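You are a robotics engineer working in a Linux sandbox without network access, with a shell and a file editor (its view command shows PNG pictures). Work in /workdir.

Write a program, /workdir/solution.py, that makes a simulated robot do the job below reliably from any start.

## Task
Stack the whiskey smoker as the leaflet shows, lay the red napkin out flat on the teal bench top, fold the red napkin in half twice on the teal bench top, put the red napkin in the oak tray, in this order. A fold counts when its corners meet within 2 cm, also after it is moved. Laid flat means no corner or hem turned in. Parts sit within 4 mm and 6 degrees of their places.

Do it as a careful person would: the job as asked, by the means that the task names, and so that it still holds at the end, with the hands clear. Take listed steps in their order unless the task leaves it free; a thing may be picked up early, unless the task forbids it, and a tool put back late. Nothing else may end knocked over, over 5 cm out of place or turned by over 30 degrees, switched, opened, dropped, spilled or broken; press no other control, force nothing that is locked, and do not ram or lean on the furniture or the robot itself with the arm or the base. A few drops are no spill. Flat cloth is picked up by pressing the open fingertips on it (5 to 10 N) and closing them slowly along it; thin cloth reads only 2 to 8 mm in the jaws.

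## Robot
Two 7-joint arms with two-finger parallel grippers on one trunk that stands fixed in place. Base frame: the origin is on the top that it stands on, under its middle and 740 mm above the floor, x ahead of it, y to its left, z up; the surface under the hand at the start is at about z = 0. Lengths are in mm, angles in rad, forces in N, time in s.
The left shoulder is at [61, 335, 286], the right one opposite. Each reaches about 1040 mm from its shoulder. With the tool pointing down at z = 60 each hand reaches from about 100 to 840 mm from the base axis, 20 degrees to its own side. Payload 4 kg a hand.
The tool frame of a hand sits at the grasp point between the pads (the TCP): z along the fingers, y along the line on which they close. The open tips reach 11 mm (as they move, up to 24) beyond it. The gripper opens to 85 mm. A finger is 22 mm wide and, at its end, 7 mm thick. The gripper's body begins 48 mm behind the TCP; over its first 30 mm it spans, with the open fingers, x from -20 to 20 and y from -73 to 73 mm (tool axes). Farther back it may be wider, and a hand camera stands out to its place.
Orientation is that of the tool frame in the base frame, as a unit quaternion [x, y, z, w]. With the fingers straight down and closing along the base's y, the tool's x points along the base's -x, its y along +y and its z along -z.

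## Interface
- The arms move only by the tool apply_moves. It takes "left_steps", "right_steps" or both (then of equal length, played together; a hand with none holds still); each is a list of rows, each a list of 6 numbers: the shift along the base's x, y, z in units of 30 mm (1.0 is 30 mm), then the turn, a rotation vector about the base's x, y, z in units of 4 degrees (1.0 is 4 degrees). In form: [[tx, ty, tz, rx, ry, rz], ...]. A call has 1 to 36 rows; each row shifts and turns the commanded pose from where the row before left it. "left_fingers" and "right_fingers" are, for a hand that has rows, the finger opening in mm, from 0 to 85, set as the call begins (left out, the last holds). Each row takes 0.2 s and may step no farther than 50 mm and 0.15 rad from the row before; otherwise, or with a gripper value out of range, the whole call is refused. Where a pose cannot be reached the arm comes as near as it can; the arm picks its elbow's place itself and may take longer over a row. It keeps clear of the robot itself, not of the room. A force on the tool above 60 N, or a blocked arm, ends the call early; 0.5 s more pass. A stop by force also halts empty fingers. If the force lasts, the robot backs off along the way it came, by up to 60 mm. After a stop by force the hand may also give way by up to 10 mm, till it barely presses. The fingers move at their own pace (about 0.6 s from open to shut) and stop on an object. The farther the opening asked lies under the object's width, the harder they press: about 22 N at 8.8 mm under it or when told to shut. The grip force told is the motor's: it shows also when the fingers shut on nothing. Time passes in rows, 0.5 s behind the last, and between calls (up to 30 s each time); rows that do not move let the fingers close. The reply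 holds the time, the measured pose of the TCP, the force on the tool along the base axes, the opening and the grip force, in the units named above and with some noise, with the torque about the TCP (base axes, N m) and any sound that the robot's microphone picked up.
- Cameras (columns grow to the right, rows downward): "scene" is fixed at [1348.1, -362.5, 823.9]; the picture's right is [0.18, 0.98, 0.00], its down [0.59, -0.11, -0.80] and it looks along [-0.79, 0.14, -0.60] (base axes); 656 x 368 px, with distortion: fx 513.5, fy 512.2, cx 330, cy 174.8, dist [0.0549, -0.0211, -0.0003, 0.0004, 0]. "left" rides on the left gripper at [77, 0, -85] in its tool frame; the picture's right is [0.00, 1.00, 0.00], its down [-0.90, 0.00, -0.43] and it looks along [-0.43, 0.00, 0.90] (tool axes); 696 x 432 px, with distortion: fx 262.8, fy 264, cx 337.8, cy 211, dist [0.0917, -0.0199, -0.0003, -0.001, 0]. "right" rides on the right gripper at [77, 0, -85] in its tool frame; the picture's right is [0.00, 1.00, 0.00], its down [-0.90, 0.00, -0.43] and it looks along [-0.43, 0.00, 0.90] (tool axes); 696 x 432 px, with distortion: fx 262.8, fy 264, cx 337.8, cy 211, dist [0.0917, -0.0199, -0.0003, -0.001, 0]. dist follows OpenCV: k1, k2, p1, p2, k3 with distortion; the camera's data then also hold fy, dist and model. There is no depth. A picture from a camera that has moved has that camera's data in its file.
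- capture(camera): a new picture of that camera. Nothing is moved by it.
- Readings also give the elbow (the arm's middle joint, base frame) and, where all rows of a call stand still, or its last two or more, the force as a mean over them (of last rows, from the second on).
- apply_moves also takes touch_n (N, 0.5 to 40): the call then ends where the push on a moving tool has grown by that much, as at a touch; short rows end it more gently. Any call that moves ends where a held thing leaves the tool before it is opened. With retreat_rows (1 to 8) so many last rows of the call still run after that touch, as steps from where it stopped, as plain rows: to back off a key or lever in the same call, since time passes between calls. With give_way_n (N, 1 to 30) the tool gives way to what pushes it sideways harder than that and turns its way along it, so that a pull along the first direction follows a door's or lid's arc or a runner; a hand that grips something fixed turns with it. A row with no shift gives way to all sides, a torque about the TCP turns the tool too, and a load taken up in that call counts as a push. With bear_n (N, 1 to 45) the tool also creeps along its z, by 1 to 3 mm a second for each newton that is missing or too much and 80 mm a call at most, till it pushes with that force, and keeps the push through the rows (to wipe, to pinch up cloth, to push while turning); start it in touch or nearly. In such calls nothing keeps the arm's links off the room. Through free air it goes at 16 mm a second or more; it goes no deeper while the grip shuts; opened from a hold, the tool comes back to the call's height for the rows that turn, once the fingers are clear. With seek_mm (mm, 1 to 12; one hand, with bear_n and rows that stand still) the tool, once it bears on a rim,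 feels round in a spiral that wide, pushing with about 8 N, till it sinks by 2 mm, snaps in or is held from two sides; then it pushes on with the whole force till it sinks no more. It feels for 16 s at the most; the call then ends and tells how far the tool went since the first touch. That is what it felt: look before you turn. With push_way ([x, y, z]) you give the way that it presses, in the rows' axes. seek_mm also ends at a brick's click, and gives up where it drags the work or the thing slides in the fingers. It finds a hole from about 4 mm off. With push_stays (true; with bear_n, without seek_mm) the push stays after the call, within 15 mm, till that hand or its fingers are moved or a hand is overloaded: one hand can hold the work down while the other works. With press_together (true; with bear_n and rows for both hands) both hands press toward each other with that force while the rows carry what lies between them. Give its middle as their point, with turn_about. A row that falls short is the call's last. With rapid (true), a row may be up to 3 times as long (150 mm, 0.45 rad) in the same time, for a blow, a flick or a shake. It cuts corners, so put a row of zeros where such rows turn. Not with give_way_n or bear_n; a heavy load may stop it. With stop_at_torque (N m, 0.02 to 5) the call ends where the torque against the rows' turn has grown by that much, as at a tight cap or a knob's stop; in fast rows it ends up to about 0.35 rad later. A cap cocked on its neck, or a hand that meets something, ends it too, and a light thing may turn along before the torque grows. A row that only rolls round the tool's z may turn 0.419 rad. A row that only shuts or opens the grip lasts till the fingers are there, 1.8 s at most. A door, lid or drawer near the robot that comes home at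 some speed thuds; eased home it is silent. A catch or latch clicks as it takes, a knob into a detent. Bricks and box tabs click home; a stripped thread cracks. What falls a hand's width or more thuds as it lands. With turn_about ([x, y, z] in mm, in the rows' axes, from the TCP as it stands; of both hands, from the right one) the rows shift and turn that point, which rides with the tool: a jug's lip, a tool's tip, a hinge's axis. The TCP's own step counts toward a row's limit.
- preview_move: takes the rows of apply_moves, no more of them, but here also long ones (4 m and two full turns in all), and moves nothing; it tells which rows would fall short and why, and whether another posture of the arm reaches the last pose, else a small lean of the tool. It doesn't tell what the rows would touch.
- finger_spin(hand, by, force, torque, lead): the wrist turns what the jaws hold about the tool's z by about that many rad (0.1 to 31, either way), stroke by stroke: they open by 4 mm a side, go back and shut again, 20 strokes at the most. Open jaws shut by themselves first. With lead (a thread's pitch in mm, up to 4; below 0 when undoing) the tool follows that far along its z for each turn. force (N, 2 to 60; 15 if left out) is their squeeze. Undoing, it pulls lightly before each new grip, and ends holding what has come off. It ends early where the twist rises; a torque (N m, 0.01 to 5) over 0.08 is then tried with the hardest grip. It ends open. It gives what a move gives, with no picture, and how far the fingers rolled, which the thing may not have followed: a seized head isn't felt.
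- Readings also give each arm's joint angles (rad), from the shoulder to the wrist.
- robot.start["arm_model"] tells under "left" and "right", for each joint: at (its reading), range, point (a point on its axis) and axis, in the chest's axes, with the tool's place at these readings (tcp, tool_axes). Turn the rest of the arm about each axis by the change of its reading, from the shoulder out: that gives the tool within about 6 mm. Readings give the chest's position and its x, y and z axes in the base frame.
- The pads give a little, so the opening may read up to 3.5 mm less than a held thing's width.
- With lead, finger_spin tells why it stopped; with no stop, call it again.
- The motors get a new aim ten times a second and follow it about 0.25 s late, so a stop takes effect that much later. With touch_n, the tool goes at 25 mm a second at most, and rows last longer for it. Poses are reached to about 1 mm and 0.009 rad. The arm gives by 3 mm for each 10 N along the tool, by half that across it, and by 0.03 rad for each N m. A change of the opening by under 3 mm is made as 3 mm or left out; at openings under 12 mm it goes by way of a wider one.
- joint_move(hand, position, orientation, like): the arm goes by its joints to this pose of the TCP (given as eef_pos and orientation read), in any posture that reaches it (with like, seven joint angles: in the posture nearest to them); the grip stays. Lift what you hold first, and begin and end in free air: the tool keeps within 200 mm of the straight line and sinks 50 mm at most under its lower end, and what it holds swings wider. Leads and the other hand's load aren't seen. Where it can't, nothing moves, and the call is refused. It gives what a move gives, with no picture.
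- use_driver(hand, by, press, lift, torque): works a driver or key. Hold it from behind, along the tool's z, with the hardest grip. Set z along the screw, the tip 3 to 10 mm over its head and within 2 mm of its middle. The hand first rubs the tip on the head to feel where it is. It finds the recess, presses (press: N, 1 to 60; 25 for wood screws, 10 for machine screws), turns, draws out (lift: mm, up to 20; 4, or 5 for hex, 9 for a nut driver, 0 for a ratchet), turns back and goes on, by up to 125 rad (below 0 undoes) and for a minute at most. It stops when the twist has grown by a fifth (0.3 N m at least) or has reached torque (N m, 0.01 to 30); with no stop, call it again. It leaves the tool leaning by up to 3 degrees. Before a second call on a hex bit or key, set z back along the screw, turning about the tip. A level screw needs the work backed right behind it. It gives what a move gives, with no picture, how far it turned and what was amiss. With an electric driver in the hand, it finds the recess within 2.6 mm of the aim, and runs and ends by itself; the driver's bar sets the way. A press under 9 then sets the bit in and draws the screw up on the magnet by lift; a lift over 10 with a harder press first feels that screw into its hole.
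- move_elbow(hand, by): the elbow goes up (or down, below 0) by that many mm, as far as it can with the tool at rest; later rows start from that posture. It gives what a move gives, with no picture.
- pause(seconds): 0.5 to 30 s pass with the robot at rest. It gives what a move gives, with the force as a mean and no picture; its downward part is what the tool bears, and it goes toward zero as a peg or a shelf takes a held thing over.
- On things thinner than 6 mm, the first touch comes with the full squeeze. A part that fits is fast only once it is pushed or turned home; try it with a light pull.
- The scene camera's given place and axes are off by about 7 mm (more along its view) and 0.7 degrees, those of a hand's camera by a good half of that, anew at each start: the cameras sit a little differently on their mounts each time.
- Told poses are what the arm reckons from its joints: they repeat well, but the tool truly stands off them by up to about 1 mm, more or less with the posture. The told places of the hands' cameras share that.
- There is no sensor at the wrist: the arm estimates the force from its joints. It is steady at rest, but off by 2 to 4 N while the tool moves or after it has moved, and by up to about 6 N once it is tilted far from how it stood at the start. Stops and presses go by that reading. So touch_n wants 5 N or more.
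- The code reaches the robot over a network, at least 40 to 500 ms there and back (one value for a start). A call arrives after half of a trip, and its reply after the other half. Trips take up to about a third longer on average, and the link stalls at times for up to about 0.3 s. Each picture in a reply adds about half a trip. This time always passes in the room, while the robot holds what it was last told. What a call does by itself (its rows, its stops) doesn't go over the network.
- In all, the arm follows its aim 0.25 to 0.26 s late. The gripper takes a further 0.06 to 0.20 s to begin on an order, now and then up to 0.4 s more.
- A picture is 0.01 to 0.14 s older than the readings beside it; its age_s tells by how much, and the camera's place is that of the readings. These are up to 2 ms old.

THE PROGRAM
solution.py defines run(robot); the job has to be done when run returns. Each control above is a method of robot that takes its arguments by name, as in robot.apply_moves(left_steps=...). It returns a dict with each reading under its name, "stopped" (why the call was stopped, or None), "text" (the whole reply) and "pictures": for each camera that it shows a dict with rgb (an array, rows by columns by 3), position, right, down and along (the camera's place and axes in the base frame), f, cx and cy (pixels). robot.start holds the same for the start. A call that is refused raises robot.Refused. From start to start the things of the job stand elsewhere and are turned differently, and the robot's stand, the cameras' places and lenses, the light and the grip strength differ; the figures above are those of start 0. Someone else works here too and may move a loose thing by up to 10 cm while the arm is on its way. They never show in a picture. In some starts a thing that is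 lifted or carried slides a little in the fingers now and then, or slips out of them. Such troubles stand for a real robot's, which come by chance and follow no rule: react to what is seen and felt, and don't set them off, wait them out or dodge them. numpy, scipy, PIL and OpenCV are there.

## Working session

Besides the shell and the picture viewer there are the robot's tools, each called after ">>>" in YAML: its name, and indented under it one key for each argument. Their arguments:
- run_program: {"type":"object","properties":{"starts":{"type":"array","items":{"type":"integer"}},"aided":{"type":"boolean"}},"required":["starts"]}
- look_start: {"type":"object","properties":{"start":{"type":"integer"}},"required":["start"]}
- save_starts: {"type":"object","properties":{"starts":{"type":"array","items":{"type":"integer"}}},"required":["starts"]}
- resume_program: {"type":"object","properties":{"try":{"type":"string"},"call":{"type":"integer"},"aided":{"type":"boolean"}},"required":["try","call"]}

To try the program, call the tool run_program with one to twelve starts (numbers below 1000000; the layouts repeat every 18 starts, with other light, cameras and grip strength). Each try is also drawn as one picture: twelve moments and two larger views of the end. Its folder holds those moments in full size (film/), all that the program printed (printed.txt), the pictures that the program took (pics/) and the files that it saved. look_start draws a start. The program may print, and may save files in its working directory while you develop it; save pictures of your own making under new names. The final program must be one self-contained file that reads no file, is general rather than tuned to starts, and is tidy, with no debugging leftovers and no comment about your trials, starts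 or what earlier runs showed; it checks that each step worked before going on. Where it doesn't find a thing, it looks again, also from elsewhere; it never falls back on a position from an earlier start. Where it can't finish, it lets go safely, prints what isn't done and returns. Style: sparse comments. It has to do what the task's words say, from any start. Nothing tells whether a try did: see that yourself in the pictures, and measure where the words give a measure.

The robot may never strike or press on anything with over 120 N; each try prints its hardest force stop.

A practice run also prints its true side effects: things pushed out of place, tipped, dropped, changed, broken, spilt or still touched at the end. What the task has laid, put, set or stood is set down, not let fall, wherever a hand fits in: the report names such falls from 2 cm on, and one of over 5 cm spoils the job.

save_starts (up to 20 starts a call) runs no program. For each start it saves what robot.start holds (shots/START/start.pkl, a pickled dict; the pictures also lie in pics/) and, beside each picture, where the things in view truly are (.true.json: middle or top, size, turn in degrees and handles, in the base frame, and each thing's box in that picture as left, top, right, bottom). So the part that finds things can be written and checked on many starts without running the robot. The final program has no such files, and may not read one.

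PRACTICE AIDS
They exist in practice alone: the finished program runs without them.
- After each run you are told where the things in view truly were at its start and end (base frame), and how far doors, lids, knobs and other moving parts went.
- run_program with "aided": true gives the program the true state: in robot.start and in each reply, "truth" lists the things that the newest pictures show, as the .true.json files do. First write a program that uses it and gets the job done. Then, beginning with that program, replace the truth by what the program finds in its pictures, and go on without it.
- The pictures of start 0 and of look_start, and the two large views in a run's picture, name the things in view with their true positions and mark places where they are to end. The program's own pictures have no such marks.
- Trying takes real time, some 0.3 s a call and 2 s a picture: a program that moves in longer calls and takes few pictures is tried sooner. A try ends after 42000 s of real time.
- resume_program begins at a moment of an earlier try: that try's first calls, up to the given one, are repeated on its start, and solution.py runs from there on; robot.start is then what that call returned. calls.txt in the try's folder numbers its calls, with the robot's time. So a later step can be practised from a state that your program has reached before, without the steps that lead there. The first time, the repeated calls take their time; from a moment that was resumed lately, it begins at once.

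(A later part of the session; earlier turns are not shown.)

```bash
cd /workdir && cat src/g_fold.py
```

```text
class Folder(Napkin):
    """The first fold leaves the hems just over the front edge, where all layers can be taken by their faces."""
    RIDGE, INSET, OVERHANG, CENTRE, ARCH, FLIP = 17, 13, 10.5, 12, 108, 175

    def tipped(self, uv, z, heading, roll=0, spin=0, opening=0, pitch=0):
        """The pose that has the tip of the lower finger at this place."""
        frame, attitude = self.arms.frame, (heading, pitch, roll, spin)
        _, across, along = frame.rotation(Pose(0, 0, 0, *attitude)).as_matrix().T @ frame.axes.T
        return Pose(*np.r_[uv, z] - along * tip_reach(opening) + across * np.sign(across[2]) * opening / 2, *attitude)

    def leaning(self, uv, z, heading, slant):
        """Shut fingertips at this place, with the fingers pointing toward the front edge by that many degrees."""
        (across, along), slant = way(heading), np.radians(slant)
        return self.tipped(uv, z, heading, np.degrees(-np.arcsin(across * np.sin(slant))),
                           pitch=np.degrees(-np.arctan(along * np.tan(slant))))

    def pinch_sides(self, corners):
        """Each hand pinches the middle of its side hem."""
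        arms, poses, empty = self.arms, {}, HANDS
        for hand in HANDS:
            side = sorted((c.place for c in corners), key=lambda p: MIRROR[hand] * p[0])[:2]
            back, fore = sorted(side, key=lambda p: p[1])
            along = heading_of(fore - back)
            place = (back + fore) / 2 + self.INSET * way(along + 90 * MIRROR[hand])
            poses[hand] = Pose(*place, tip_reach(BITE) + 4, along + 90)
        arms.travel(150, {hand: BITE for hand in HANDS}, **{hand: pose._replace(z=60) for hand, pose in poses.items()})
        for _ in range(3):
            for hand in empty:
                self.press(hand, poses[hand])
            if self.shut({hand: np.zeros(2) for hand in empty}):
                return True
            empty = [hand for hand in empty if not self.holds(hand)]
            arms.move(**{hand: arms.raised(hand, 50) for hand in empty})
            arms.rest(empty, 1, BITE)
        return False

    def first_fold(self):
        """Lifts the crease and draws the hanging halves up over the front edge. Returns where the right hand holds it."""
        arms, front = self.arms, self.bench.front
        left, right = (np.array(arms.pose(hand)[:2]) for hand in HANDS)
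        half, middle, flap = norm(left - right) / 2 + 1, (left + right) / 2, SIDE / 2 - self.RIDGE
        end = front + self.OVERHANG - flap
        stations = [(*middle, flap + 30, 0)] + [(self.CENTRE, *station) for station in (
            (front + 40, flap + 30, 0), (front + 40, flap - 60, 0), (front - 20, 45, 15), (end + 25, 25, 30), (end, 8, 30))]
        paths = {hand: [self.leaning((u - MIRROR[hand] * half, v), z, 90, slant) for u, v, z, slant in stations]
                 for hand in HANDS}
        if not arms.move(speed=30, **paths) or not all(map(self.holds, HANDS)):
            return None
        self.slip_off('left', (self.CENTRE + half, end), 1)
        return np.array([self.CENTRE - half, end])

    def slip_off(self, hand, tips, floor):
        """Opens a hand that holds the crease, draws it off backward and presses the crease down."""
        arms, end = self.arms, self.arms.pose(hand)
        arms.rest([hand], 2, 18)
        path = [end._replace(v=end.v - run, z=end.z + rise) for run, rise in ((14, 3), (30, 30))]
        arms.move(speed=10, within=8, **{hand: path})
        start = Pose(*tips, 80, end.heading)
        arms.move(**{hand: start._replace(v=start.v - 15)})
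        self.iron({hand: (start, way(180))}, [(-12, 37), (-12, 15), (9, 15), (9, -1), (9, -1.5), (9, 9)], floor)

    def inspect(self, length):
        """If the napkin lies neatly folded at the front, the ends of its back side and of its front side, right to left."""
        arms, front = self.arms, self.bench.front
        centre = self.CENTRE + (SIDE - length) / 2
        arms.travel(150, {'left': 85}, left=Pose(centre, front - 85, 240, 180))
        corners = Cloth(arms.look('left'), (centre, front - 110), 270, 3).rectangle(length, HALF, 20)
        if corners is None or max(c.flaw for c in corners) > 22:
            return None
        places = sorted((c.place for c in corners), key=lambda p: p[1])
        back, fore = (np.array(sorted(side, key=lambda p: p[0])) for side in (places[:2], places[2:]))
        # A pleat shows as a front side that is too short.
        return (back, fore) if norm(fore[1] - fore[0]) > length - 8 and np.abs(fore[:, 1] - front - 18).max() < 14 else None

    def grip_hems(self, u, heading, roll, spin=0):
        """The slanted left hand shuts on the hems where they stand out over the edge. Returns the place of its tips."""
        arms, opening = self.arms, 44
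        tips = np.array([u, self.bench.front + 2.5 + 11 * abs(way(heading)[1])])

        def at(gap, z, width=opening):
            return self.tipped(tips + (0, gap), z, heading, roll, spin, width)

        arms.travel(150, {'left': opening}, left=at(40, -25))
        arms.move(left=[at(1, -25), at(1, 2)], speed=10, within=1.5)
        arms.glide({'left': [at(0, 3, 0)]}, opening / 4 + 1, {'left': 0})
        arms.rest(['left'], 2)
        return tips

    def drop_hems(self):
        """Opens the slanted left hand a little and draws it off the hems."""
        arms = self.arms
        pose = arms.pose('left')._replace(z=arms.pose('left').z + 4)
        arms.glide({'left': [pose]}, 3, {'left': 14}, settle=1)
        u, v = way(pose.heading - 90)
        arms.move(left=[pose._replace(u=pose.u + u * run, v=pose.v + v * run, z=pose.z + rise)
                        for run, rise in ((25, 5), (40, 25))], speed=12, within=8)
        arms.move(left=[arms.raised('left', 110), Pose(pose.u + 40 * u, pose.v + 40 * v, 160, 110)], within=8)

    def take_hems(self, layers, inset, *attitude):
        """Checks the fold and takes all layers: two at the right end, four at the left. Returns the grip and the sides."""
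        for attempt in range(3):
            sides = self.inspect(SIDE if layers == 2 else HALF)
            if sides is None:
                break
            (right, _), (left, _) = sides[1]
            tips = self.grip_hems(right + inset if layers == 2 else left - inset - 10 * attempt, *attitude)
            if self.holds('left') and self.arms.width('left') > 0.3 + LAYER * layers:
                return tips, *sides
            self.drop_hems()
        return None

    def second_fold(self, crease):
        """Turns the right half over like a page: the left hand takes its hems, the right one still has its crease."""
        taken = self.take_hems(2, 20, 116, 62, -self.FLIP)
        if taken is None or not self.holds('right'):
            return False
        hems, back, fore = taken
        along = unit(fore[1] - fore[0])
        hems_run = along * ((fore[0] + fore[1] - 2 * hems) @ along + 3)
        crease_run = back[1] + (-self.INSET - 3, self.RIDGE - 4) - crease
        left, right = [], []
        for angle in np.linspace(0, np.pi, 13)[1:]:
            share, rise, turned = (1 - np.cos(angle)) / 2, np.sin(angle), np.sin(angle / 2)
            # A higher arch would roll the fold past the middle and leave a pleat.
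            arch = self.ARCH * rise ** 2
            left.append(self.tipped(hems + share * hems_run - (0, 6 * rise), 3 + 9 * share + arch,
                                    116 - 40 * share ** 2, 62 + 30 * rise * (1 - 0.6 * share), -self.FLIP * (1 - turned)))
            right.append(self.leaning(crease + share * crease_run + (0, 8 * rise), 8 + 4 * share + arch,
                                      90 + 180 * turned, 30 + 15 * rise))
        if not self.arms.move(left=left, right=right, speed=25):
            return False
        self.slip_off('right', crease + crease_run, 4)
        self.drop_hems()
        return True

    def stow(self):
        """Takes the four tips, trails the napkin into the tray along a diagonal and presses the tips down."""
        arms, centre = self.arms, self.bench.tray.mean(0)
        taken = self.take_hems(4, 28, 97, 70)
        if taken is None:
            return False
        path = [self.tipped(taken[0] + (5, -15), 60, 104, 50), self.tipped(taken[0] + (20, -45), 100, 150, 15)]
        path += [self.tipped(centre + (-10, -5) + along * way(137), z, 180)
                 for along, z in ((-100, 100), (0, 90), (64, 45), (90, 18))]
        if not arms.move(left=path, speed=25, within=8):
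            return False
        arms.rest(['left'], 2, 16)
        pose = arms.pose('left')
        arms.move(left=[pose._replace(u=pose.u + 10, z=pose.z + 8), pose._replace(u=pose.u + 12, z=120)], speed=15, within=8)
        self.iron({'left': (pose._replace(v=pose.v - 12, pitch=0, roll=0), way(90))},
                  [(-25, 60), (-25, 9), (10, 9), (10, 3), (10, 2.5), (10, 14)], TRAY_FLOOR)
        return True

    def look_at_tray(self):
        arms, bench = self.arms, self.bench
        centre = bench.tray.mean(0)
        for shift, z in ((0, 330), (50, 400), (-30, 440)):
            arms.travel(200, {'left': 85}, left=Pose(centre[0] - 70, centre[1] + shift, z, 90, -5), right=self.PARKED['right'])
            view = arms.look('left')
            tray = find_tray(view, Grid(centre - 280, (centre[0] + 280, bench.front - 6), 2.0))
            if tray is not None:
                bench.tray = tray
                break
        return view

    def in_tray(self):
        """Whether the napkin lies wholly in the tray, square and with its layers on each other."""
        cloth = Cloth(self.look_at_tray(), self.bench.tray.mean(0), 200, TRAY_FLOOR + 4)
        corners = cloth.rectangle(HALF - 3, HALF - 3, 15)
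        return bool(corners) and max(c.flaw for c in corners) < 11.5 and all(
            cv2.pointPolygonTest(np.float32(self.bench.tray), p.tolist(), False) > 0 for p in cloth.points[::10])

    def run(self, corners):
        crease = self.first_fold() if self.pinch_sides(corners) else None
        if crease is None or not self.second_fold(crease):
            return False
        self.look_at_tray()
        return self.stow() and self.in_tray()


def run(robot):
    np.random.seed(0)
    arms = Arms(robot)
    bench = Bench(arms)
    undone = ['stacking the smoker', 'laying out, folding and stowing the napkin']
    try:
        bench.survey()
        Stacker(arms, bench).run()
        undone.pop(0)
        spreader, folder = Spreader(arms, bench), Folder(arms, bench)
        for attempt in range(8):
            try:
                if folder.run(spreader.lay_flat(attempt > 0)):
                    print('done')
                    return
                folder.lay_down()
            except Blocked:
                spreader.recover()
        raise Failed('the folds did not come out right')
    except (Failed, robot.Refused) as error:
        let_go(arms)
        print(f"not done: {'; '.join(undone)} ({error})")
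```

```bash
cd /workdir && cat src/a_core.py src/b_parts.py src/c_arms.py
```

```text
"""Stack the whiskey smoker, lay the napkin flat, fold it twice and put it in the tray.

Work is planned in bench coordinates (mm): u along the bench's front edge, v toward
that edge, z up. A hand's heading is where its camera looks: 0 along +v, 90 along +u.
"""
from collections import namedtuple
from itertools import permutations, product

import cv2
import numpy as np
from scipy import ndimage
from scipy.optimize import least_squares
from scipy.spatial.distance import cdist
from scipy.spatial.transform import Rotation

TRAY_SIDE, TRAY_RIM, TRAY_FLOOR = 245, 25, 6
SIDE, HALF, CHECK, LAYER = 332, 168, 31.5, 0.55
HAND_LENGTH, WRIST_REACH = 310, (265, 718)
HANDS = ('left', 'right')
MIRROR = {'left': -1, 'right': 1}
DOWN = Rotation.from_quat([0, 1, 0, 0])
Pose = namedtuple('Pose', 'u v z heading pitch roll spin', defaults=(0.0, 0.0, 0.0))


class Failed(Exception):
    pass


class Blocked(Failed):
    pass


def norm(a):
    return np.linalg.norm(a, axis=-1)


def unit(a):
    return a / np.maximum(norm(a), 1e-9)[..., None]


def cross(a, b):
    return a[..., 0] * b[..., 1] - a[..., 1] * b[..., 0]


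def way(heading):
    return np.stack([np.sin(np.radians(heading)), np.cos(np.radians(heading))], -1)


def heading_of(d):
    return np.degrees(np.arctan2(d[0], d[1]))


def wrap(angle):
    return (angle + 180) % 360 - 180


def at_height(uv, z):
    uv = np.asarray(uv, float)
    return np.concatenate([uv, np.broadcast_to(z, uv.shape[:-1])[..., None]], -1)


def tip_reach(opening):
    """How far the fingertips stand beyond the TCP."""
    return np.sqrt(57.15 ** 2 - (opening / 2 - 5.3) ** 2) - 32.4


class Frame:
    def __init__(self, origin=(0, 0), yaw=0.0):
        self.origin, self.yaw = at_height(origin, 0), yaw
        c, s = np.cos(np.radians(yaw)), np.sin(np.radians(yaw))
        self.axes = np.array([[-s, c, 0], [c, s, 0], [0, 0, 1]])

    def to_base(self, p):
        return np.asarray(p, float) @ self.axes + self.origin

    def from_base(self, p):
        return (np.asarray(p, float) - self.origin) @ self.axes.T

    def rotation(self, pose):
        lean = Rotation.from_euler('ZYX', [self.yaw + pose.heading, pose.pitch, pose.roll], degrees=True)
        return lean * DOWN * Rotation.from_euler('z', pose.spin, degrees=True)


class Grid:
    """A raster over the bench: columns along u, rows along v."""

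    def __init__(self, low, high, step):
        self.low, self.step = np.array(low, float), step
        self.uv = np.stack(np.meshgrid(np.arange(low[0], high[0], step), np.arange(low[1], high[1], step)), -1)
        self.shape = self.uv.shape[:2]

    def place(self, pixel):
        return self.low + np.asarray(pixel, float) * self.step

    def read(self, image, uv):
        return sample(image, (np.asarray(uv) - self.low) / self.step)

    def disc(self, radius):
        n = 2 * int(round(radius / self.step)) + 1
        return cv2.getStructuringElement(cv2.MORPH_ELLIPSE, (n, n))

    def grow(self, mask, radius):
        return (cv2.dilate if radius > 0 else cv2.erode)(np.uint8(mask), self.disc(abs(radius))) > 0

    def ring_mean(self, image, inner, outer):
        n = int(outer / self.step) + 1
        r = np.hypot(*np.mgrid[-n:n + 1, -n:n + 1]) * self.step
        kernel = np.float32((r >= inner) & (r <= outer))
        return cv2.filter2D(np.float32(image), -1, kernel / kernel.sum(), borderType=cv2.BORDER_CONSTANT)


def sample(image, pixels, method=cv2.INTER_LINEAR):
    pixels = np.float32(np.clip(pixels, -9, 9999))
    flat = pixels.reshape(-1, pixels.shape[-2] if pixels.ndim > 1 else 1, 2)
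    out = cv2.remap(np.float32(image), flat[..., 0], flat[..., 1], method)
    return out.reshape(pixels.shape[:-1] + image.shape[2:])


def largest(mask):
    labels, n = ndimage.label(mask)
    if n == 0:
        return np.zeros(mask.shape, bool)
    return labels == 1 + np.argmax(np.bincount(labels.ravel())[1:])


def outline(mask):
    found = cv2.findContours(np.uint8(mask), cv2.RETR_EXTERNAL, cv2.CHAIN_APPROX_NONE)[0]
    return max(found, key=len)[:, 0]


class View:
    def __init__(self, picture, frame):
        self.picture, self.frame = picture, frame
        self.rgb = np.float32(picture['rgb']) + 6
        self.free = np.ones(self.rgb.shape[:2], np.uint8)
        self.lens = np.array([[picture['f'], 0, picture['cx']], [0, picture['fy'], picture['cy']], [0, 0, 1.0]])
        self.position = np.array(picture['position'])
        self.axes = np.array([picture[k] for k in ('right', 'down', 'along')])

    @property
    def eye(self):
        return self.frame.from_base(self.position)

    def project(self, points):
        d = (self.frame.to_base(points) - self.position) @ self.axes.T
        x, y = np.moveaxis(d[..., :2] / np.maximum(d[..., 2:], 1e-3), -1, 0)
        k1, k2, p1, p2, k3 = self.picture['dist']
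        r2 = np.minimum(x * x + y * y, 3.0)
        s = 1 + r2 * (k1 + r2 * (k2 + r2 * k3))
        x, y = x * s + 2 * p1 * x * y + p2 * (r2 + 2 * x * x), y * s + p1 * (r2 + 2 * y * y) + 2 * p2 * x * y
        return np.stack([x, y], -1) * self.lens.diagonal()[:2] + self.lens[:2, 2]

    def hit(self, pixels, z):
        """Where the rays of these pixels meet the level z."""
        xy = cv2.undistortPoints(np.float64(pixels).reshape(-1, 1, 2), self.lens, np.float64(self.picture['dist']))
        rays = at_height(xy[:, 0], 1) @ self.axes @ self.frame.axes.T
        eye = self.eye
        return (eye[:2] + rays[:, :2] * ((z - eye[2]) / rays[:, 2])[:, None]).reshape(np.shape(pixels))

    def colours(self, uv, z):
        """Colours at these places, and whether the camera has a free view of them."""
        pixels = self.project(at_height(uv, z))
        return np.maximum(sample(self.rgb, pixels, cv2.INTER_CUBIC), 1), sample(self.free, pixels) > 0.99


class HandView(View):
    """A picture of a hand's camera, without the fingers and with the error of its mount taken out."""

    def __init__(self, picture, frame, tcp, rotation, opening, mount):
        super().__init__(picture, frame)
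        self.tcp, self.rotation = np.array(tcp), rotation
        self.remount(mount)
        tip, half = tip_reach(opening), opening / 2
        for side in (-1, 1):
            finger = [(x, side * y, z) for x, y, z in (
                (13, half - 2, tip + 2), (13, half + 9, tip + 2), (-13, half - 2, tip + 2), (-13, half + 9, tip + 2),
                (-13, half - 2, tip - 40), (15, half + 16, tip - 38))]
            link = [(x, side * y, z) for x in (-20, 21) for y, z in (
                (half - 2, tip - 36), (half + 26, tip - 38), (76, -62), (0, -52), (0, -75))]
            for points in (finger, link):
                pixels = self.project(frame.from_base(self.tcp + rotation.apply(points)))
                cv2.fillConvexPoly(self.free, cv2.convexHull(np.int32(np.clip(pixels, -3000, 3000))), 0)
        self.free = cv2.erode(self.free, np.ones((11, 11), np.uint8), borderValue=0)

    def remount(self, mount):
        self.position = self.picture['position'] + self.rotation.apply(mount[:3])
        turn = Rotation.from_rotvec(self.rotation.apply(np.radians(mount[3:])))
        self.axes = turn.apply([self.picture[k] for k in ('right', 'down', 'along')])


def greenness(rgb):
    return (rgb[..., 1] - rgb[..., 0]) / (rgb[..., 1] + rgb[..., 0])


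def yellowness(rgb):
    return (rgb[..., 1] - rgb[..., 2]) / (rgb[..., 1] + rgb[..., 2])


def tints(rgb, seen):
    """Greenness and yellowness, both counted from the bench top's."""
    rgb = cv2.GaussianBlur(rgb, (0, 0), 0.8)
    green, yellow = greenness(rgb), yellowness(rgb)
    top = seen & (green > 0.04) & (yellow < 0.15)
    if top.sum() < 50:
        return green - 0.12, yellow - 0.06
    return green - np.percentile(green[top], 35), yellow - np.median(yellow[top])


def is_teal(green, yellow):
    return (green > -0.06) & (yellow < 0.09)


def redness(green, yellow):
    """About 0 for the bench top and for wood, and 0.25 or more for the napkin."""
    return -green - 1.25 * yellow


# An edge is a circle on top of a wall; seat is the height of the part's foot in the stack.
Edge = namedtuple('Edge', 'kind radius top bottom')
Part = namedtuple('Part', 'name radius height seat grip_width grip_tips edges')
COASTER = Part('slate coaster', 58, 18, 0, 0, 0, (Edge('rim', 58, 16, 0), Edge('hole', 28.2, 18, 18)))
GLASS = Part('tasting glass', 30, 66, 11, 58, 30, (Edge('ring', 28, 66, 66),))
CHIMNEY = Part('smoker chimney', 31, 36, 69, 42, 18,
               (Edge('hole', 12.5, 36, 36), Edge('rim', 21, 36, 36), Edge('rim', 31, 14, 8)))
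BASKET = Part('chip basket', 15, 24, 91, 30, 15.5, (Edge('rim', 15, 24, 24),))
LID = Part('smoker lid', 22, 32, 105, 18, 20, (Edge('rim', 9, 32, 32), Edge('rim', 22, 15, 0)))
COASTER_RIM = COASTER._replace(edges=COASTER.edges[:1])
PARTS = (COASTER, GLASS, CHIMNEY, BASKET, LID)


def spot_part(view, part, grid):
    """The likeliest place of a part that stands on the bench, and how well it fits (0 to 1)."""
    rgb, seen = view.colours(grid.uv, {GLASS: 22, BASKET: 24}.get(part, 16))
    green, yellow = tints(rgb, seen)
    teal = is_teal(green, yellow) & seen
    r = part.radius
    if part is GLASS:
        pale = np.clip(-green / 0.05, 0, 1) * (seen & (green > -0.17) & (np.abs(yellow) < 0.06))
        clear = grid.ring_mean(teal & (green > -0.025), 42, 54)
        score = np.square(grid.ring_mean(pale, 0, 19) * np.clip(4 * (clear - 0.48), 0, 1))
    else:
        if part is COASTER:
            own = (green > -0.24) & (yellow < 0.025)
        else:
            own = (green > -0.42) & (yellow > (-0.04 if part is BASKET else 0.035))
        own &= seen & ~teal
        score = grid.ring_mean(own, 0.45 * r, 0.9 * r) + grid.ring_mean(teal, r + 4, r + 11) - 1
        if part is BASKET:
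            score -= grid.ring_mean(~teal, r + 2, r + 6)
    best = np.unravel_index(np.argmax(score), grid.shape)
    return grid.uv[best], score[best]


def edge_strength(view, centre, edge, heights, directions, offsets):
    """Strength of an edge along each direction, at each offset from its radius."""
    span = 2.6 if edge.kind == 'ring' else 0.7
    radii = edge.radius + offsets[:, None] + np.array([-span, 0, span])
    rgb, seen = view.colours(centre + directions[:, None] * radii.ravel()[:, None], heights[:, None])
    inner, middle, outer = np.moveaxis(np.log(rgb).reshape(len(directions), len(offsets), 3, 3), 2, 0)
    step = outer - inner
    if edge.kind == 'ring':
        shades = np.array([[1, 0, 0], [2.5, -2.5, 0]]).T
        strength = np.max((middle - (inner + outer) / 2) @ shades - 0.25 * np.abs(step @ shades), -1)
    elif edge.kind == 'hole':
        strength = step.mean(-1)
    else:
        strength = norm(step @ np.array([[1.5, -1.5, 0], [0, 0.7, -0.7], [0.25, 0.1, 0]]).T)
    return strength * seen.all(1)[:, None]


def fit_part(view, part, guess, foot=0.0, reach=6.0, scales=(1.0,)):
    """The exact place of a part near guess, and the share of its edges that agree."""
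    around = way(np.arange(0, 360, 5))
    centre, eye = np.array(guess, float), view.eye
    for span, step in ((reach, 0.5), (2.0, 0.25)):
        offsets = np.arange(-1.5 * span - 6, 1.5 * span + 6.01, 0.25)
        rays, radii, strengths = [], [], []
        for edge in part.edges:
            points = centre + around * edge.radius
            heights = foot + np.where(((eye[:2] - points) * around).sum(1) > 0, edge.bottom, edge.top)
            shown = np.ones(len(around), bool)
            for other in part.edges:
                if other.top > edge.top + 3:
                    rise = (foot + other.top - heights) / (eye[2] - heights)
                    shown &= norm(points + (eye[:2] - points) * rise[:, None] - centre) > other.radius + 2
            rays.append(around[shown])
            radii.append(np.full(shown.sum(), edge.radius))
            strengths.append(edge_strength(view, centre, edge, heights[shown], around[shown], offsets))
        rays, radii, strengths = np.concatenate(rays), np.concatenate(radii), np.concatenate(strengths)
        rows = np.arange(len(rays))
        votes = strengths / (np.abs(strengths).max(1, keepdims=True) + 0.04)
        shifts = Grid((-span, -span), (span + 0.01, span + 0.01), step).uv.reshape(-1, 2)
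        trials = np.concatenate([at_height(shifts, scale - 1) for scale in scales])
        slopes = np.c_[rays, radii]
        index = np.int32(np.round((trials @ slopes.T - offsets[0]) / 0.25))
        best = trials[np.argmax(votes[rows, index].sum(1))]
        start, centre = centre, centre + best[:2]
    peaks = np.where(np.abs(offsets - (slopes @ best)[:, None]) <= 1.5, strengths, -1).argmax(1)
    before, top, after = (strengths[rows, peaks + k] for k in (-1, 0, 1))
    good = (top > 0.025) & (top >= before) & (top >= after)
    if good.sum() < 12:
        return centre, 0.0
    found = offsets[peaks] + 0.125 * (before - after) / np.minimum(before - 2 * top + after, -1e-6)
    fit = least_squares(lambda x: np.r_[slopes[good] @ x - found[good], 10 * (x[2] - best[2])], best,
                        loss='cauchy', f_scale=0.4)
    return start + fit.x[:2], np.sum(np.abs(fit.fun[:-1]) < 0.8) / len(rays)


def fit_mount(views, places, known=False):
    """The error of a camera's mount (mm and degrees, tool axes), from parts seen from several sides."""
    mount = np.zeros(6)
    parts = list(places)
    centres = np.array([places[p] for p in parts])
    for rough in (True, False):
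        sights = []
        for view in views:
            view.remount(mount)
            for i, part in enumerate(parts):
                if norm(view.eye[:2] - centres[i]) < 1.1 * (view.eye[2] - part.height):
                    if rough:
                        around = Grid(centres[i] - part.radius - 50, centres[i] + part.radius + 50, 2.0)
                        guess, score = spot_part(view, part, around)
                        if score < 0.55 or norm(guess - centres[i]) > 35:
                            continue
                        centre, share = fit_part(view, part, guess, reach=10, scales=np.arange(0.92, 1.09, 0.02))
                    else:
                        centre, share = fit_part(view, part, centres[i], reach=3)
                    if share > 0.5:
                        sights.append((view, i, view.project(at_height(centre, part.height))))

        def misses(x):
            for view in views:
                view.remount(x[:6])
            found = x[6:].reshape(-1, 2)
            off = [(view.hit(pixel, parts[i].height) - found[i]) * 200 / (view.eye[2] - parts[i].height + 50)
                   for view, i, pixel in sights]
            return np.r_[np.ravel(off), x[:3] / 25, x[3:6] / 2, (found - centres).ravel() / (2 if known else 200)]

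        fit = least_squares(misses, np.r_[mount, centres.ravel()], loss='soft_l1', f_scale=0.3, x_scale='jac')
        mount, centres = fit.x[:6], fit.x[6:].reshape(-1, 2)
    error = np.percentile(np.abs(fit.fun[:2 * len(sights)]), 80) if len(sights) >= 4 else np.inf
    return mount, dict(zip(parts, centres)), error


class Arms:
    """Moves and looks, in bench coordinates."""

    def __init__(self, robot):
        self.robot, self.state, self.frame = robot, robot.start, Frame()
        self.mount = {hand: np.zeros(6) for hand in HANDS}
        chest = np.array(robot.start['chest position'])
        self.shoulders = {hand: chest + robot.start['arm_model'][hand]['point'][1] for hand in HANDS}

    def shoulder(self, hand):
        return self.frame.from_base(self.shoulders[hand])[:2]

    def outward(self, hand, uv):
        return heading_of(np.asarray(uv) - self.shoulder(hand))

    def unwound(self, hand, pose):
        """The wrist cannot turn through the heading that points straight away from the shoulder."""
        outward = self.outward(hand, pose[:2])
        return pose._replace(heading=outward + (pose.heading - outward) % 360)

    def can_head(self, hand, uv, heading, margin=25):
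        return abs(wrap(heading - self.outward(hand, uv))) > margin

    def attitude(self, hand, pose):
        """The tool's rotation at a pose, leaning as far as it takes to keep the wrist within reach."""
        rotation = self.frame.rotation(pose)
        arm, tool = self.frame.to_base(pose[:3]) - self.shoulders[hand], rotation.apply([0, 0, 1])
        cosines = (arm @ arm + HAND_LENGTH ** 2 - np.square(WRIST_REACH)) / (2 * norm(arm) * HAND_LENGTH)
        angle = np.arccos(unit(arm) @ tool)
        excess = angle - np.clip(angle, *np.arccos(np.clip(cosines, -1, 1)))
        return Rotation.from_rotvec(unit(np.cross(tool, arm)) * excess) * rotation

    def rotation(self, hand):
        return Rotation.from_quat(self.state[hand + '_orientation'])

    def pose(self, hand):
        rises = self.rotation(hand).as_matrix()[2]
        spin = wrap(heading_of(rises) + 90) - 90 if rises[2] > -0.7 else 0
        unspun = self.rotation(hand) * Rotation.from_euler('z', -spin, degrees=True)
        yaw, pitch, roll = (unspun * DOWN.inv()).as_euler('ZYX', degrees=True)
        pose = Pose(*self.frame.from_base(self.state[hand + '_eef_pos']), yaw - self.frame.yaw, pitch, roll, spin)
        pose = self.unwound(hand, pose)
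        wound = np.degrees(self.state[hand + '_joint angles'][6]) * MIRROR[hand]
        slip = wound + 180 - (pose.heading - spin - self.outward(hand, pose[:2]))
        return pose._replace(heading=pose.heading + 360 * round(slip / 360))

    def width(self, hand):
        return self.state[hand + '_width']

    def look(self, hand):
        picture = self.robot.capture(camera=hand)['pictures'][hand]
        return HandView(picture, self.frame, self.state[hand + '_eef_pos'], self.rotation(hand), self.width(hand),
                        self.mount[hand])

    def play(self, rows, fingers=None, **options):
        for first in range(0, len(next(iter(rows.values()))), 36):
            steps = {hand + '_steps': np.array(rows[hand][first:first + 36], float).tolist() for hand in rows}
            steps.update({hand + '_fingers': float(w) for hand, w in (fingers or {}).items() if first == 0})
            self.state = self.robot.apply_moves(**steps, **options)
            if self.state['stopped']:
                break
        return self.state['stopped']

    def row(self, *shift):
        return np.r_[np.array(shift) @ self.frame.axes / 30, 0, 0, 0]

    def rest(self, hands, rows=2, opening=None, **options):
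        fingers = None if opening is None else {hand: opening for hand in hands}
        return self.play({hand: np.zeros((rows, 6)) for hand in hands}, fingers, **options)

    def glide(self, paths, speed=45, fingers=None, settle=0, **options):
        """Both hands pass through their poses in step. Returns why they were stopped, if they were."""
        now = {hand: self.pose(hand) for hand in paths}
        turned = {hand: self.rotation(hand) for hand in paths}
        rows = {hand: [] for hand in paths}
        for i in range(max(map(len, paths.values()))):
            aims = {hand: self.unwound(hand, path[min(i, len(path) - 1)]) for hand, path in paths.items()}
            spans = {hand: np.subtract(aims[hand], now[hand]) for hand in paths}
            count = int(max(max(norm(s[:3]) / speed, norm(s[3:]) / 8) for s in spans.values())) + 1
            for hand, span in spans.items():
                shift = span[:3] @ self.frame.axes / count
                for k in range(1, count + 1):
                    rotation = self.attitude(hand, Pose(*(now[hand] + span * k / count)))
                    turn = (rotation * turned[hand].inv()).as_rotvec(degrees=True)
                    turn *= min(1, 8.5 / max(norm(turn), 1e-9))
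                    turned[hand] = Rotation.from_rotvec(turn, degrees=True) * turned[hand]
                    rows[hand].append(np.r_[shift / 30, turn / 4])
            now = aims
        return self.play({hand: rows[hand] + [np.zeros(6)] * settle for hand in rows}, fingers, **options)

    def miss(self, hand, pose):
        turn = (self.attitude(hand, pose) * self.rotation(hand).inv()).magnitude()
        return max(norm(np.subtract(self.pose(hand)[:3], pose[:3])), np.degrees(turn) / 2)

    def move(self, speed=45, fingers=None, within=3.0, **paths):
        """Glides and makes sure of the arrival. Returns False where a held thing left the fingers."""
        paths = {hand: [path] if isinstance(path, Pose) else list(path) for hand, path in paths.items()}
        for _ in range(4):
            stopped = self.glide(paths, speed, fingers, settle=int(within < 2))
            if stopped and 'left the tool' in stopped:
                return False
            if stopped:
                raise Blocked('an arm was stopped on its way: ' + stopped)
            paths, fingers = {hand: path[-1:] for hand, path in paths.items()}, None
            if all(self.miss(hand, path[0]) <= within for hand, path in paths.items()):
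                return True
        if any(self.miss(hand, path[0]) > 12 for hand, path in paths.items()):
            raise Blocked('a pose is out of reach')
        return True

    def raised(self, hand, z):
        pose = self.pose(hand)
        return pose._replace(z=max(z, pose.z))

    def travel(self, height, fingers=None, **poses):
        """Up to that height, across, and down to the poses."""
        return self.move(fingers=fingers, **{hand: [self.raised(hand, height), pose._replace(z=max(height, pose.z)), pose]
                                             for hand, pose in poses.items()})

    def take_posture(self, hand, pose):
        """Goes to a pose with the elbow up and the wrist unwound."""
        pose = self.unwound(hand, pose)
        outward = self.outward(hand, pose[:2])
        swing, wrist = np.radians([outward + self.frame.yaw, pose.heading - outward - 180]) * MIRROR[hand]
        try:
            self.state = self.robot.joint_move(
                hand=hand, position=self.frame.to_base(pose[:3]).tolist(),
                orientation=self.frame.rotation(pose).as_quat().tolist(),
                like=[float(swing), 0.5, 0.0, 1.1, 0.0, 1.5, float(wrist)])
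        except self.robot.Refused:
            self.move(**{hand: pose})
            self.raise_elbow(hand)

    def straighten(self, hand):
        """Brings an arm in free air back to its usual posture."""
        joints = self.state[hand + '_joint angles']
        if joints[5] < 0.3 or abs(joints[2]) > 1.0:
            self.take_posture(hand, self.pose(hand))
        self.raise_elbow(hand)

    def raise_elbow(self, hand):
        try:
            self.state = self.robot.move_elbow(hand=hand, by=200)
        except self.robot.Refused:
            pass
```

```bash
cd /workdir && cat src/d_stack.py
```

```text
def find_front_edge(views, frame):
    """The bench's long edge beyond the work, as a frame whose v = 0 lies on it."""
    grid = Grid((-1000, -200), (700, 1100), 3.0)
    teal, other = np.zeros((2,) + grid.shape, bool)
    for view in views:
        rgb, seen = view.colours(grid.uv, 0)
        mask = is_teal(*tints(rgb, seen))
        teal |= seen & mask
        other |= seen & ~mask
    top = largest(grid.grow(grid.grow(teal, -9), 9))
    points = outline(top)
    corners = grid.place(cv2.approxPolyDP(cv2.convexHull(points), 4, True)[:, 0])
    points = grid.place(points[grid.grow(other & ~teal, 6)[points[:, 1], points[:, 0]]])
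    middle, best = grid.uv[top].mean(0), np.zeros((0, 2))
    for a, b in zip(corners, np.roll(corners, 1, 0)):
        normal = unit(np.array([b[1] - a[1], a[0] - b[0]]))
        on_edge = points[np.abs((points - a) @ normal) < 12]
        if ((a - middle) @ normal) * (middle @ normal) > 0 and len(on_edge) > len(best):
            best = on_edge
    if len(best) < 100:
        return None
    line = cv2.fitLine(np.float32(best), cv2.DIST_HUBER, 0, 0.01, 0.01).ravel()
    normal = np.array([line[1], -line[0]]) * np.sign((line[2:] - middle) @ [line[1], -line[0]])
    return Frame(frame.to_base(at_height(line[2:] + 3 * normal, 0))[:2], frame.yaw + heading_of(normal))


def find_tray(view, grid):
    """Corners of the tray's rim."""
    rgb, seen = view.colours(grid.uv, TRAY_RIM)
    green, yellow = tints(rgb, seen)
    wood = seen & ~is_teal(green, yellow) & (redness(green, yellow) < 0.2) & (yellow > 0.0)
    labels, count = ndimage.label(ndimage.binary_fill_holes(grid.grow(grid.grow(wood, -4), 4)))
    for i in 1 + np.nonzero(np.bincount(labels.ravel())[1:] * grid.step ** 2 > 0.6 * TRAY_SIDE ** 2)[0]:
        box = cv2.minAreaRect(np.float32(grid.uv[grid.grow(grid.grow(labels == i, -30), 30)]))
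        if np.all(np.abs(np.array(box[1]) - TRAY_SIDE) < 20):
            return np.float64(cv2.boxPoints((box[0], (TRAY_SIDE, TRAY_SIDE), box[2])))
    return None


def hand_shape(opening):
    """Points on the outside of the gripper and its camera, in tool axes."""
    tip, half = tip_reach(opening), opening / 2
    points = [(x * a, y * b, z) for a in (-1, 0, 1) for b in (-1, 1) for x, y, z in (
        (11, half + 8, tip), (12, half + 15, tip - 36), (20, max(half + 31, 55), -30), (20, max(half + 31, 62), -70))]
    points += [(*d * 47, z) for d in way(np.arange(0, 360, 30)) for z in (-78, -140, -220)]
    points += [(x, y, z) for x in (60, 82, 105) for y in (-30, 0, 30) for z in (-66, -110)]
    return np.array(points, float)


class Bench:
    """What stands where."""

    def __init__(self, arms):
        self.arms = arms
        self.places, self.stacked = {}, [COASTER]
        self.front = self.tray = self.back = None

    def hand_points(self, pose, opening):
        frame = self.arms.frame
        return pose[:3] + frame.rotation(pose).apply(hand_shape(opening)) @ frame.axes.T

    def room(self, pose, opening, skip=()):
        """The least gap between a hand at this pose and the parts and the leaflet."""
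        points = self.hand_points(pose, opening)
        gap = np.min(points[:, 1] - np.interp(points[:, 0], *self.back) + 0.36 * points[:, 2])
        for part in PARTS:
            if part not in skip:
                stacked = part in self.stacked
                beside = norm(points[:, :2] - self.places[COASTER if stacked else part]) - part.radius
                gap = min(gap, np.maximum(beside, points[:, 2] - part.height - part.seat * stacked).min())
        return gap

    def is_tray(self, uv, margin=0):
        return np.all((uv > self.tray.min(0) - margin) & (uv < self.tray.max(0) + margin), -1)

    def is_top(self, uv, margin=0):
        """Whether these places are on the bench top, clear of the tray and the front edge."""
        return ~self.is_tray(uv, margin) & (uv[..., 1] < self.front - margin)

    def find_back(self, view):
        """For each u, how far forward the leaflet and other tall things stand."""
        grid = Grid((-600, -500), (170, -60), 2.0)
        rgb, seen = view.colours(grid.uv, 0)
        green, yellow = tints(rgb, seen)
        taken = seen & ~is_teal(green, yellow) & ~grid.grow(largest(seen & (redness(green, yellow) > 0.25)), 14)
        for part, place in self.places.items():
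            for z in (0, part.height / 2, part.height):
                taken &= norm(grid.uv - view.hit(view.project(at_height(place, z)), 0)) > part.radius + 10
        taken = grid.grow(largest(grid.grow(taken, -8)), 12) & taken
        reach = np.where(taken, grid.uv[..., 1], -500).max(0)
        self.back = grid.uv[0, :, 0], ndimage.maximum_filter1d(reach, 11)

    def survey(self):
        arms = self.arms
        arms.glide({hand: [arms.raised(hand, 380)] for hand in HANDS}, fingers=dict(left=85, right=85))
        arms.take_posture('left', Pose(80, 300, 400, 45))
        arms.take_posture('right', Pose(-290, 590, 400, 45))
        grid = Grid((-750, 150), (250, 950), 2.0)
        views, best = [], {}
        for pose in (Pose(-290, 590, 400, 45), Pose(-300, 520, 380, 45, 12), Pose(-400, 600, 380, 45, 5),
                     Pose(-200, 620, 360, 45), Pose(-300, 450, 380, 45, 12)):
            arms.move(right=pose)
            views.append(arms.look('right'))
            for part in PARTS:
                place, score = spot_part(views[-1], part, grid)
                share = fit_part(views[-1], part, place, reach=10, scales=(0.96, 1, 1.04))[1]
                if score > 0.55 and share > 0.3 and score > best.get(part, 0):
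                    self.places[part], best[part] = place, score
            if len(self.places) == len(PARTS) and len(views) > 1:
                break
        else:
            raise Failed('not found: ' + ', '.join(part.name for part in PARTS if part not in self.places))
        self.calibrate(views[0])
        views[1].remount(arms.mount['right'])
        self.settle_frame(views[0])
        views[1].frame = arms.frame
        self.find_back(views[1])

    def calibrate(self, overview):
        arms = self.arms
        views = [overview]
        for attempt in range(3):
            at = self.places[COASTER]
            for heading, z in ((70, 230), (70, 130), (170, 130), (260, 130)):
                arms.move(right=Pose(*at, z + 15 * attempt, arms.outward('right', at) + heading))
                views.append(arms.look('right'))
            mount, places, error = fit_mount(views, self.places)
            if error < 0.45:
                break
            arms.travel(300, right=Pose(*at, 380, arms.outward('right', at) + 180))
            views = [arms.look('right')]
            for part in PARTS:
                self.places[part] = spot_part(views[0], part, Grid(self.places[part] - 200, self.places[part] + 200, 2.0))[0]
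        else:
            raise Failed('the right camera could not be calibrated')
        arms.mount['right'], self.places = mount, places
        overview.remount(mount)
        at = places[COASTER]
        toward = unit(arms.shoulder('left') - at)
        aside = at - 200 * toward + 170 * unit(arms.shoulder('right') - at)
        arms.travel(340, right=Pose(*aside, 340, arms.outward('right', aside) + 180))
        short = max(norm(arms.shoulder('left') - at) - 770, 0)
        for attempt in range(3):
            views = []
            for gap, z, turn, pitch in ((150, 220, -70, 0), (110, 280, 0, 20), (90, 130, 0, 15), (150, 200, 60, 0)):
                spot = at + toward * (gap + short + 15 * attempt)
                arms.move(left=Pose(*spot, z, heading_of(toward) + turn, pitch))
                views.append(arms.look('left'))
            mount, _, error = fit_mount(views, places, known=True)
            if error < 1.0:
                break
            for part in PARTS:
                place, score = spot_part(views[1], part, Grid(places[part] - 170, places[part] + 170, 2.0))
                if score > 0.55 and norm(place - places[part]) > 25:
                    places[part] = place
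        else:
            raise Failed('the left camera could not be calibrated')
        arms.mount['left'] = mount

    def settle_frame(self, overview):
        """Finds the front edge and the tray, and puts the origin where the napkin will lie flat."""
        arms, old = self.arms, self.arms.frame
        for shift in ((0, 0), (-60, 60), (60, 30)):
            arms.travel(330, left=Pose(110 + shift[0], 270 + shift[1], 400, 45, 5))
            view = arms.look('left')
            frame = find_front_edge([overview, view], old)
            if frame is not None:
                view.frame = frame
                tray = find_tray(view, Grid((-700, -600), (900, -8), 2.0))
                view.frame = old
                if tray is not None:
                    break
        else:
            raise Failed('the bench or the tray was not found')
        origin = np.array([tray[:, 0].min() - 28 - HALF, -HALF - 22])
        arms.frame = Frame(frame.to_base(at_height(origin, 0))[:2], frame.yaw)
        self.tray, self.front = tray - origin, -origin[1]
        self.places = {part: arms.frame.from_base(old.to_base(at_height(place, 0)))[:2]
                       for part, place in self.places.items()}


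class Stacker:
    hand = 'right'

    def __init__(self, arms, bench):
        self.arms, self.bench = arms, bench
        self.feet = dict.fromkeys(PARTS, 0)

    def stance(self, part, uv, foot, prefer=None):
        """The pose that grips a part there with the most room around the hand."""
        arms = self.arms
        outward = arms.outward(self.hand, uv)
        pitch = np.degrees(np.arcsin(np.clip((norm(uv - arms.shoulder(self.hand)) - 630) / 310, 0, 0.4)))
        if prefer is not None:
            pitch = prefer.pitch
        z = foot + part.grip_tips + tip_reach(part.grip_width) * np.cos(np.radians(pitch)) + 0.19 * pitch
        skip = [part] + [p for p in self.bench.stacked if p.seat + p.height < foot + 15]
        poses = [Pose(*uv, z, outward + 180 + turn, pitch) for turn in range(-120, 121, 15)]
        return max(poses, key=lambda pose: min(self.bench.room(pose, self.opening(part), skip), 18)
                   - abs(pose.heading - outward - 180) / (30 if pitch < 3 else 8))

    @staticmethod
    def opening(part):
        return min(part.grip_width + 22, 85)

    def search(self, part):
        """Looks for a loose part from higher up, and from several sides if need be."""
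        arms, last = self.arms, self.bench.places[part]
        for turn, z in ((180, 300), (90, 380), (270, 380)):
            spot = last + unit(arms.shoulder(self.hand) - last) * max(0, norm(last - arms.shoulder(self.hand)) - 560)
            arms.travel(200, right=Pose(*spot, z, arms.outward(self.hand, spot) + turn, 8), fingers={self.hand: 85})
            view = arms.look(self.hand)
            grid = Grid(last - z, last + z, 2.0)
            place, score = spot_part(view, part, grid)
            place, share = fit_part(view, COASTER_RIM if part is COASTER else part, place, reach=10)
            if score > 0.55 and share > 0.35:
                self.bench.places[part], self.feet[part] = place, 0
                return
        if part is COASTER or not self.search_stack(part):
            raise Failed(f'the {part.name} was not found')

    def search_stack(self, part):
        """Looks from two sides for a part that has landed on the coaster or the stack."""
        arms, bench = self.arms, self.bench
        at, under, views, best = bench.places[COASTER], bench.stacked[-1], [], 0.45
        for turn in (130, 230):
            arms.travel(200, right=Pose(*at, part.seat + 170, arms.outward(self.hand, at) + turn))
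            views.append(arms.look(self.hand))
        guesses = Grid(at - 84, at + 85, 14.0).uv.reshape(-1, 2)
        for foot in {0, 9, COASTER.height, part.seat, under.seat + under.height}:
            for guess in guesses[norm(guesses - at) < (90 if foot <= COASTER.height else 30)]:
                place, share = fit_part(views[0], part, guess, foot, reach=9)
                if share > best:
                    again, agreed = fit_part(views[1], part, place, foot)
                    score = min(share, agreed) - norm(again - place) / 20
                    if score > best:
                        bench.places[part], self.feet[part], best = again, foot, score
        return best > 0.45

    def measure_top(self, pitch, as_seat=False):
        """Where the stack's uppermost part has its axis. The seat round the basket is the chimney's."""
        arms, bench = self.arms, self.bench
        top = bench.stacked[-1]
        shape = CHIMNEY._replace(edges=CHIMNEY.edges[1:]) if as_seat and top is BASKET else top
        for attempt in range(3):
            at = bench.places[COASTER]
            heading = arms.outward(self.hand, at) + 180 + (0, 50, -50)[attempt]
            arms.travel(top.seat + top.height + 70, right=Pose(*at, top.seat + top.height + 75, heading, pitch))
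            view = arms.look(self.hand)
            base, share = fit_part(view, COASTER_RIM, at, reach=8)
            if share > 0.35:
                centre, share = fit_part(view, shape, base, shape.seat, reach=5)
                bench.places[COASTER] = base
                if share > 0.45:
                    return centre
            else:
                self.search(COASTER)
        return None

    def sight(self, part):
        """The exact place of a loose part under the hand, if both its edges and its colour are there."""
        view, foot = self.arms.look(self.hand), self.feet[part]
        place, share = fit_part(view, part, self.bench.places[part], foot)
        rough, score = spot_part(view, part, Grid(place - 70, place + 70, 2.0))
        return place if share > 0.45 and (foot or score > 0.3 and norm(rough - place) < 30) else None

    def pick(self, part):
        arms, bench = self.arms, self.bench
        clear = max(p.height + p.seat * (p in bench.stacked) for p in PARTS) + 50
        for _ in range(7):
            foot = self.feet[part]
            pose = self.stance(part, bench.places[part], foot)
            arms.travel(clear, right=pose._replace(z=foot + part.height + 65), fingers={self.hand: self.opening(part)})
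            place = self.sight(part)
            if place is None:
                self.search(part)
                continue
            bench.places[part] = place
            pose = pose._replace(u=place[0], v=place[1])
            arms.move(right=pose._replace(z=foot + part.height + 32))
            if arms.glide({self.hand: [pose]}, 10, touch_n=9) and arms.pose(self.hand).z > pose.z + 3:
                continue
            arms.move(right=pose, within=1.3)
            arms.rest([self.hand], 3, max(part.grip_width - 12, 0))
            if abs(arms.width(self.hand) - part.grip_width) < 4:
                held = arms.pose(self.hand)
                along = way(held.heading)
                return held, along * ((place - held[:2]) @ along)
            arms.rest([self.hand], 2, self.opening(part))
        raise Failed(f'the {part.name} could not be picked up')

    def set_down(self, pose, entry):
        """Lowers the held part; where it lands on a rim up to entry higher, feels for the seat. True if it is seated."""
        arms = self.arms
        if not arms.move(right=pose._replace(z=pose.z + entry + 6), within=1.0):
            return False
        for _ in range(3):
            stopped = arms.glide({self.hand: [pose._replace(z=pose.z - 6)]}, 4, touch_n=7)
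            if not stopped or arms.pose(self.hand).z < pose.z + entry - 2:
                break
            if arms.pose(self.hand).z < pose.z + entry + 4:
                arms.rest([self.hand], 2, bear_n=8, seek_mm=5, push_way=[0, 0, -1])
                break
        return -5 < arms.pose(self.hand).z - pose.z < entry - 2

    def make_room(self):
        """Pushes the coaster, with the glass in it, out of the napkin's way."""
        arms, bench = self.arms, self.bench
        loose = [p for p in PARTS if p not in bench.stacked]

        def pusher(centre, ahead, gap):
            return Pose(*(centre - gap * ahead), tip_reach(50) + 6, heading_of(ahead))

        def cost(aim):
            line, start = np.linspace(at, aim, 20)[4:], pusher(at, unit(aim - at), 76)
            gap = min(norm(line - bench.places[p]).min() - p.radius - COASTER.radius for p in loose)
            stay = min(norm(aim - bench.places[p]) - p.radius - COASTER.radius for p in loose)
            return (0.2 * norm(aim - at) + max(aim[0] + HALF + 160, 0) + 20 * max(10 - gap, 0) + max(45 - stay, 0)
                    + 20 * max(8 - bench.room(start, 50, bench.stacked), 0)
                    + 500 * (not arms.can_head(self.hand, aim, start.heading, 20)))

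        for _ in range(3):
            at = bench.places[COASTER]
            if at[0] < -HALF - 145:
                return
            aim = min(Grid((-HALF - 190, -80), (-HALF - 146, bench.front - 72), 8.0).uv.reshape(-1, 2), key=cost)
            ahead = unit(aim - at)
            start = pusher(at, ahead, 76)
            arms.travel(150, {self.hand: 50}, right=start._replace(z=70))
            arms.glide({self.hand: [start]}, 10, touch_n=8)
            if arms.pose(self.hand).z < start.z + 6:
                arms.move(right=[pusher(aim, ahead, 63), pusher(aim, ahead, 80)], speed=10)
                bench.places[COASTER] = aim
            arms.move(right=arms.raised(self.hand, 150))
            self.measure_top(0)
        if bench.places[COASTER][0] > -HALF - 110:
            raise Failed('the coaster could not be moved aside')

    def holds(self, part):
        return self.arms.width(self.hand) > part.grip_width - 4

    def tallest_on_way(self, part):
        bench = self.bench
        line = np.linspace(bench.places[part], bench.places[COASTER], 20)
        loose = [p.height for p in PARTS[len(bench.stacked) + 1:] if norm(line - bench.places[p]).min() < p.radius + 55]
        return max(loose + [p.seat + p.height for p in bench.stacked])

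    def add(self, part):
        arms, bench = self.arms, self.bench
        under = bench.stacked[-1]
        entry = under.seat + under.height - part.seat
        for _ in range(5):
            aim = self.measure_top(self.stance(part, bench.places[part], 0).pitch, as_seat=True)
            if aim is None and not self.feet[part]:
                raise Failed(f'the {under.name} is not in its place')
            held, offset = self.pick(part)
            pose = self.stance(part, bench.places[COASTER] if aim is None else aim, part.seat, held)
            offset = way(pose.heading) * (offset @ way(held.heading))
            pose = Pose(*(pose[:2] - offset), held.z - self.feet[part] + part.seat, *pose[3:])
            height = held.z - self.feet[part] + self.tallest_on_way(part) + 13
            if arms.travel(height, right=pose._replace(z=height)) and self.holds(part) and self.set_down(pose, entry):
                released = arms.pose(self.hand)
                arms.rest([self.hand], 2, self.opening(part))
                bench.stacked.append(part)
                centre = self.measure_top(0)
                if centre is not None and norm(centre - bench.places[COASTER]) < (4.5 if part is BASKET else 3.5):
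                    return
                bench.stacked.pop()
                arms.move(right=released._replace(z=height + 30))
                arms.glide({self.hand: [released]}, 10, touch_n=9)
                arms.rest([self.hand], 3, max(part.grip_width - 12, 0))
            height = max(height, arms.pose(self.hand).z + entry + 10)
            if self.holds(part) and arms.travel(height, right=held._replace(z=held.z + 25)):
                arms.glide({self.hand: [held._replace(z=held.z - 6)]}, 5, touch_n=7)
                arms.rest([self.hand], 2, self.opening(part))
            else:
                self.search(part)
        raise Failed(f'the {part.name} could not be seated')

    def run(self):
        for part in PARTS[1:]:
            self.add(part)
            if part is GLASS:
                self.make_room()
```

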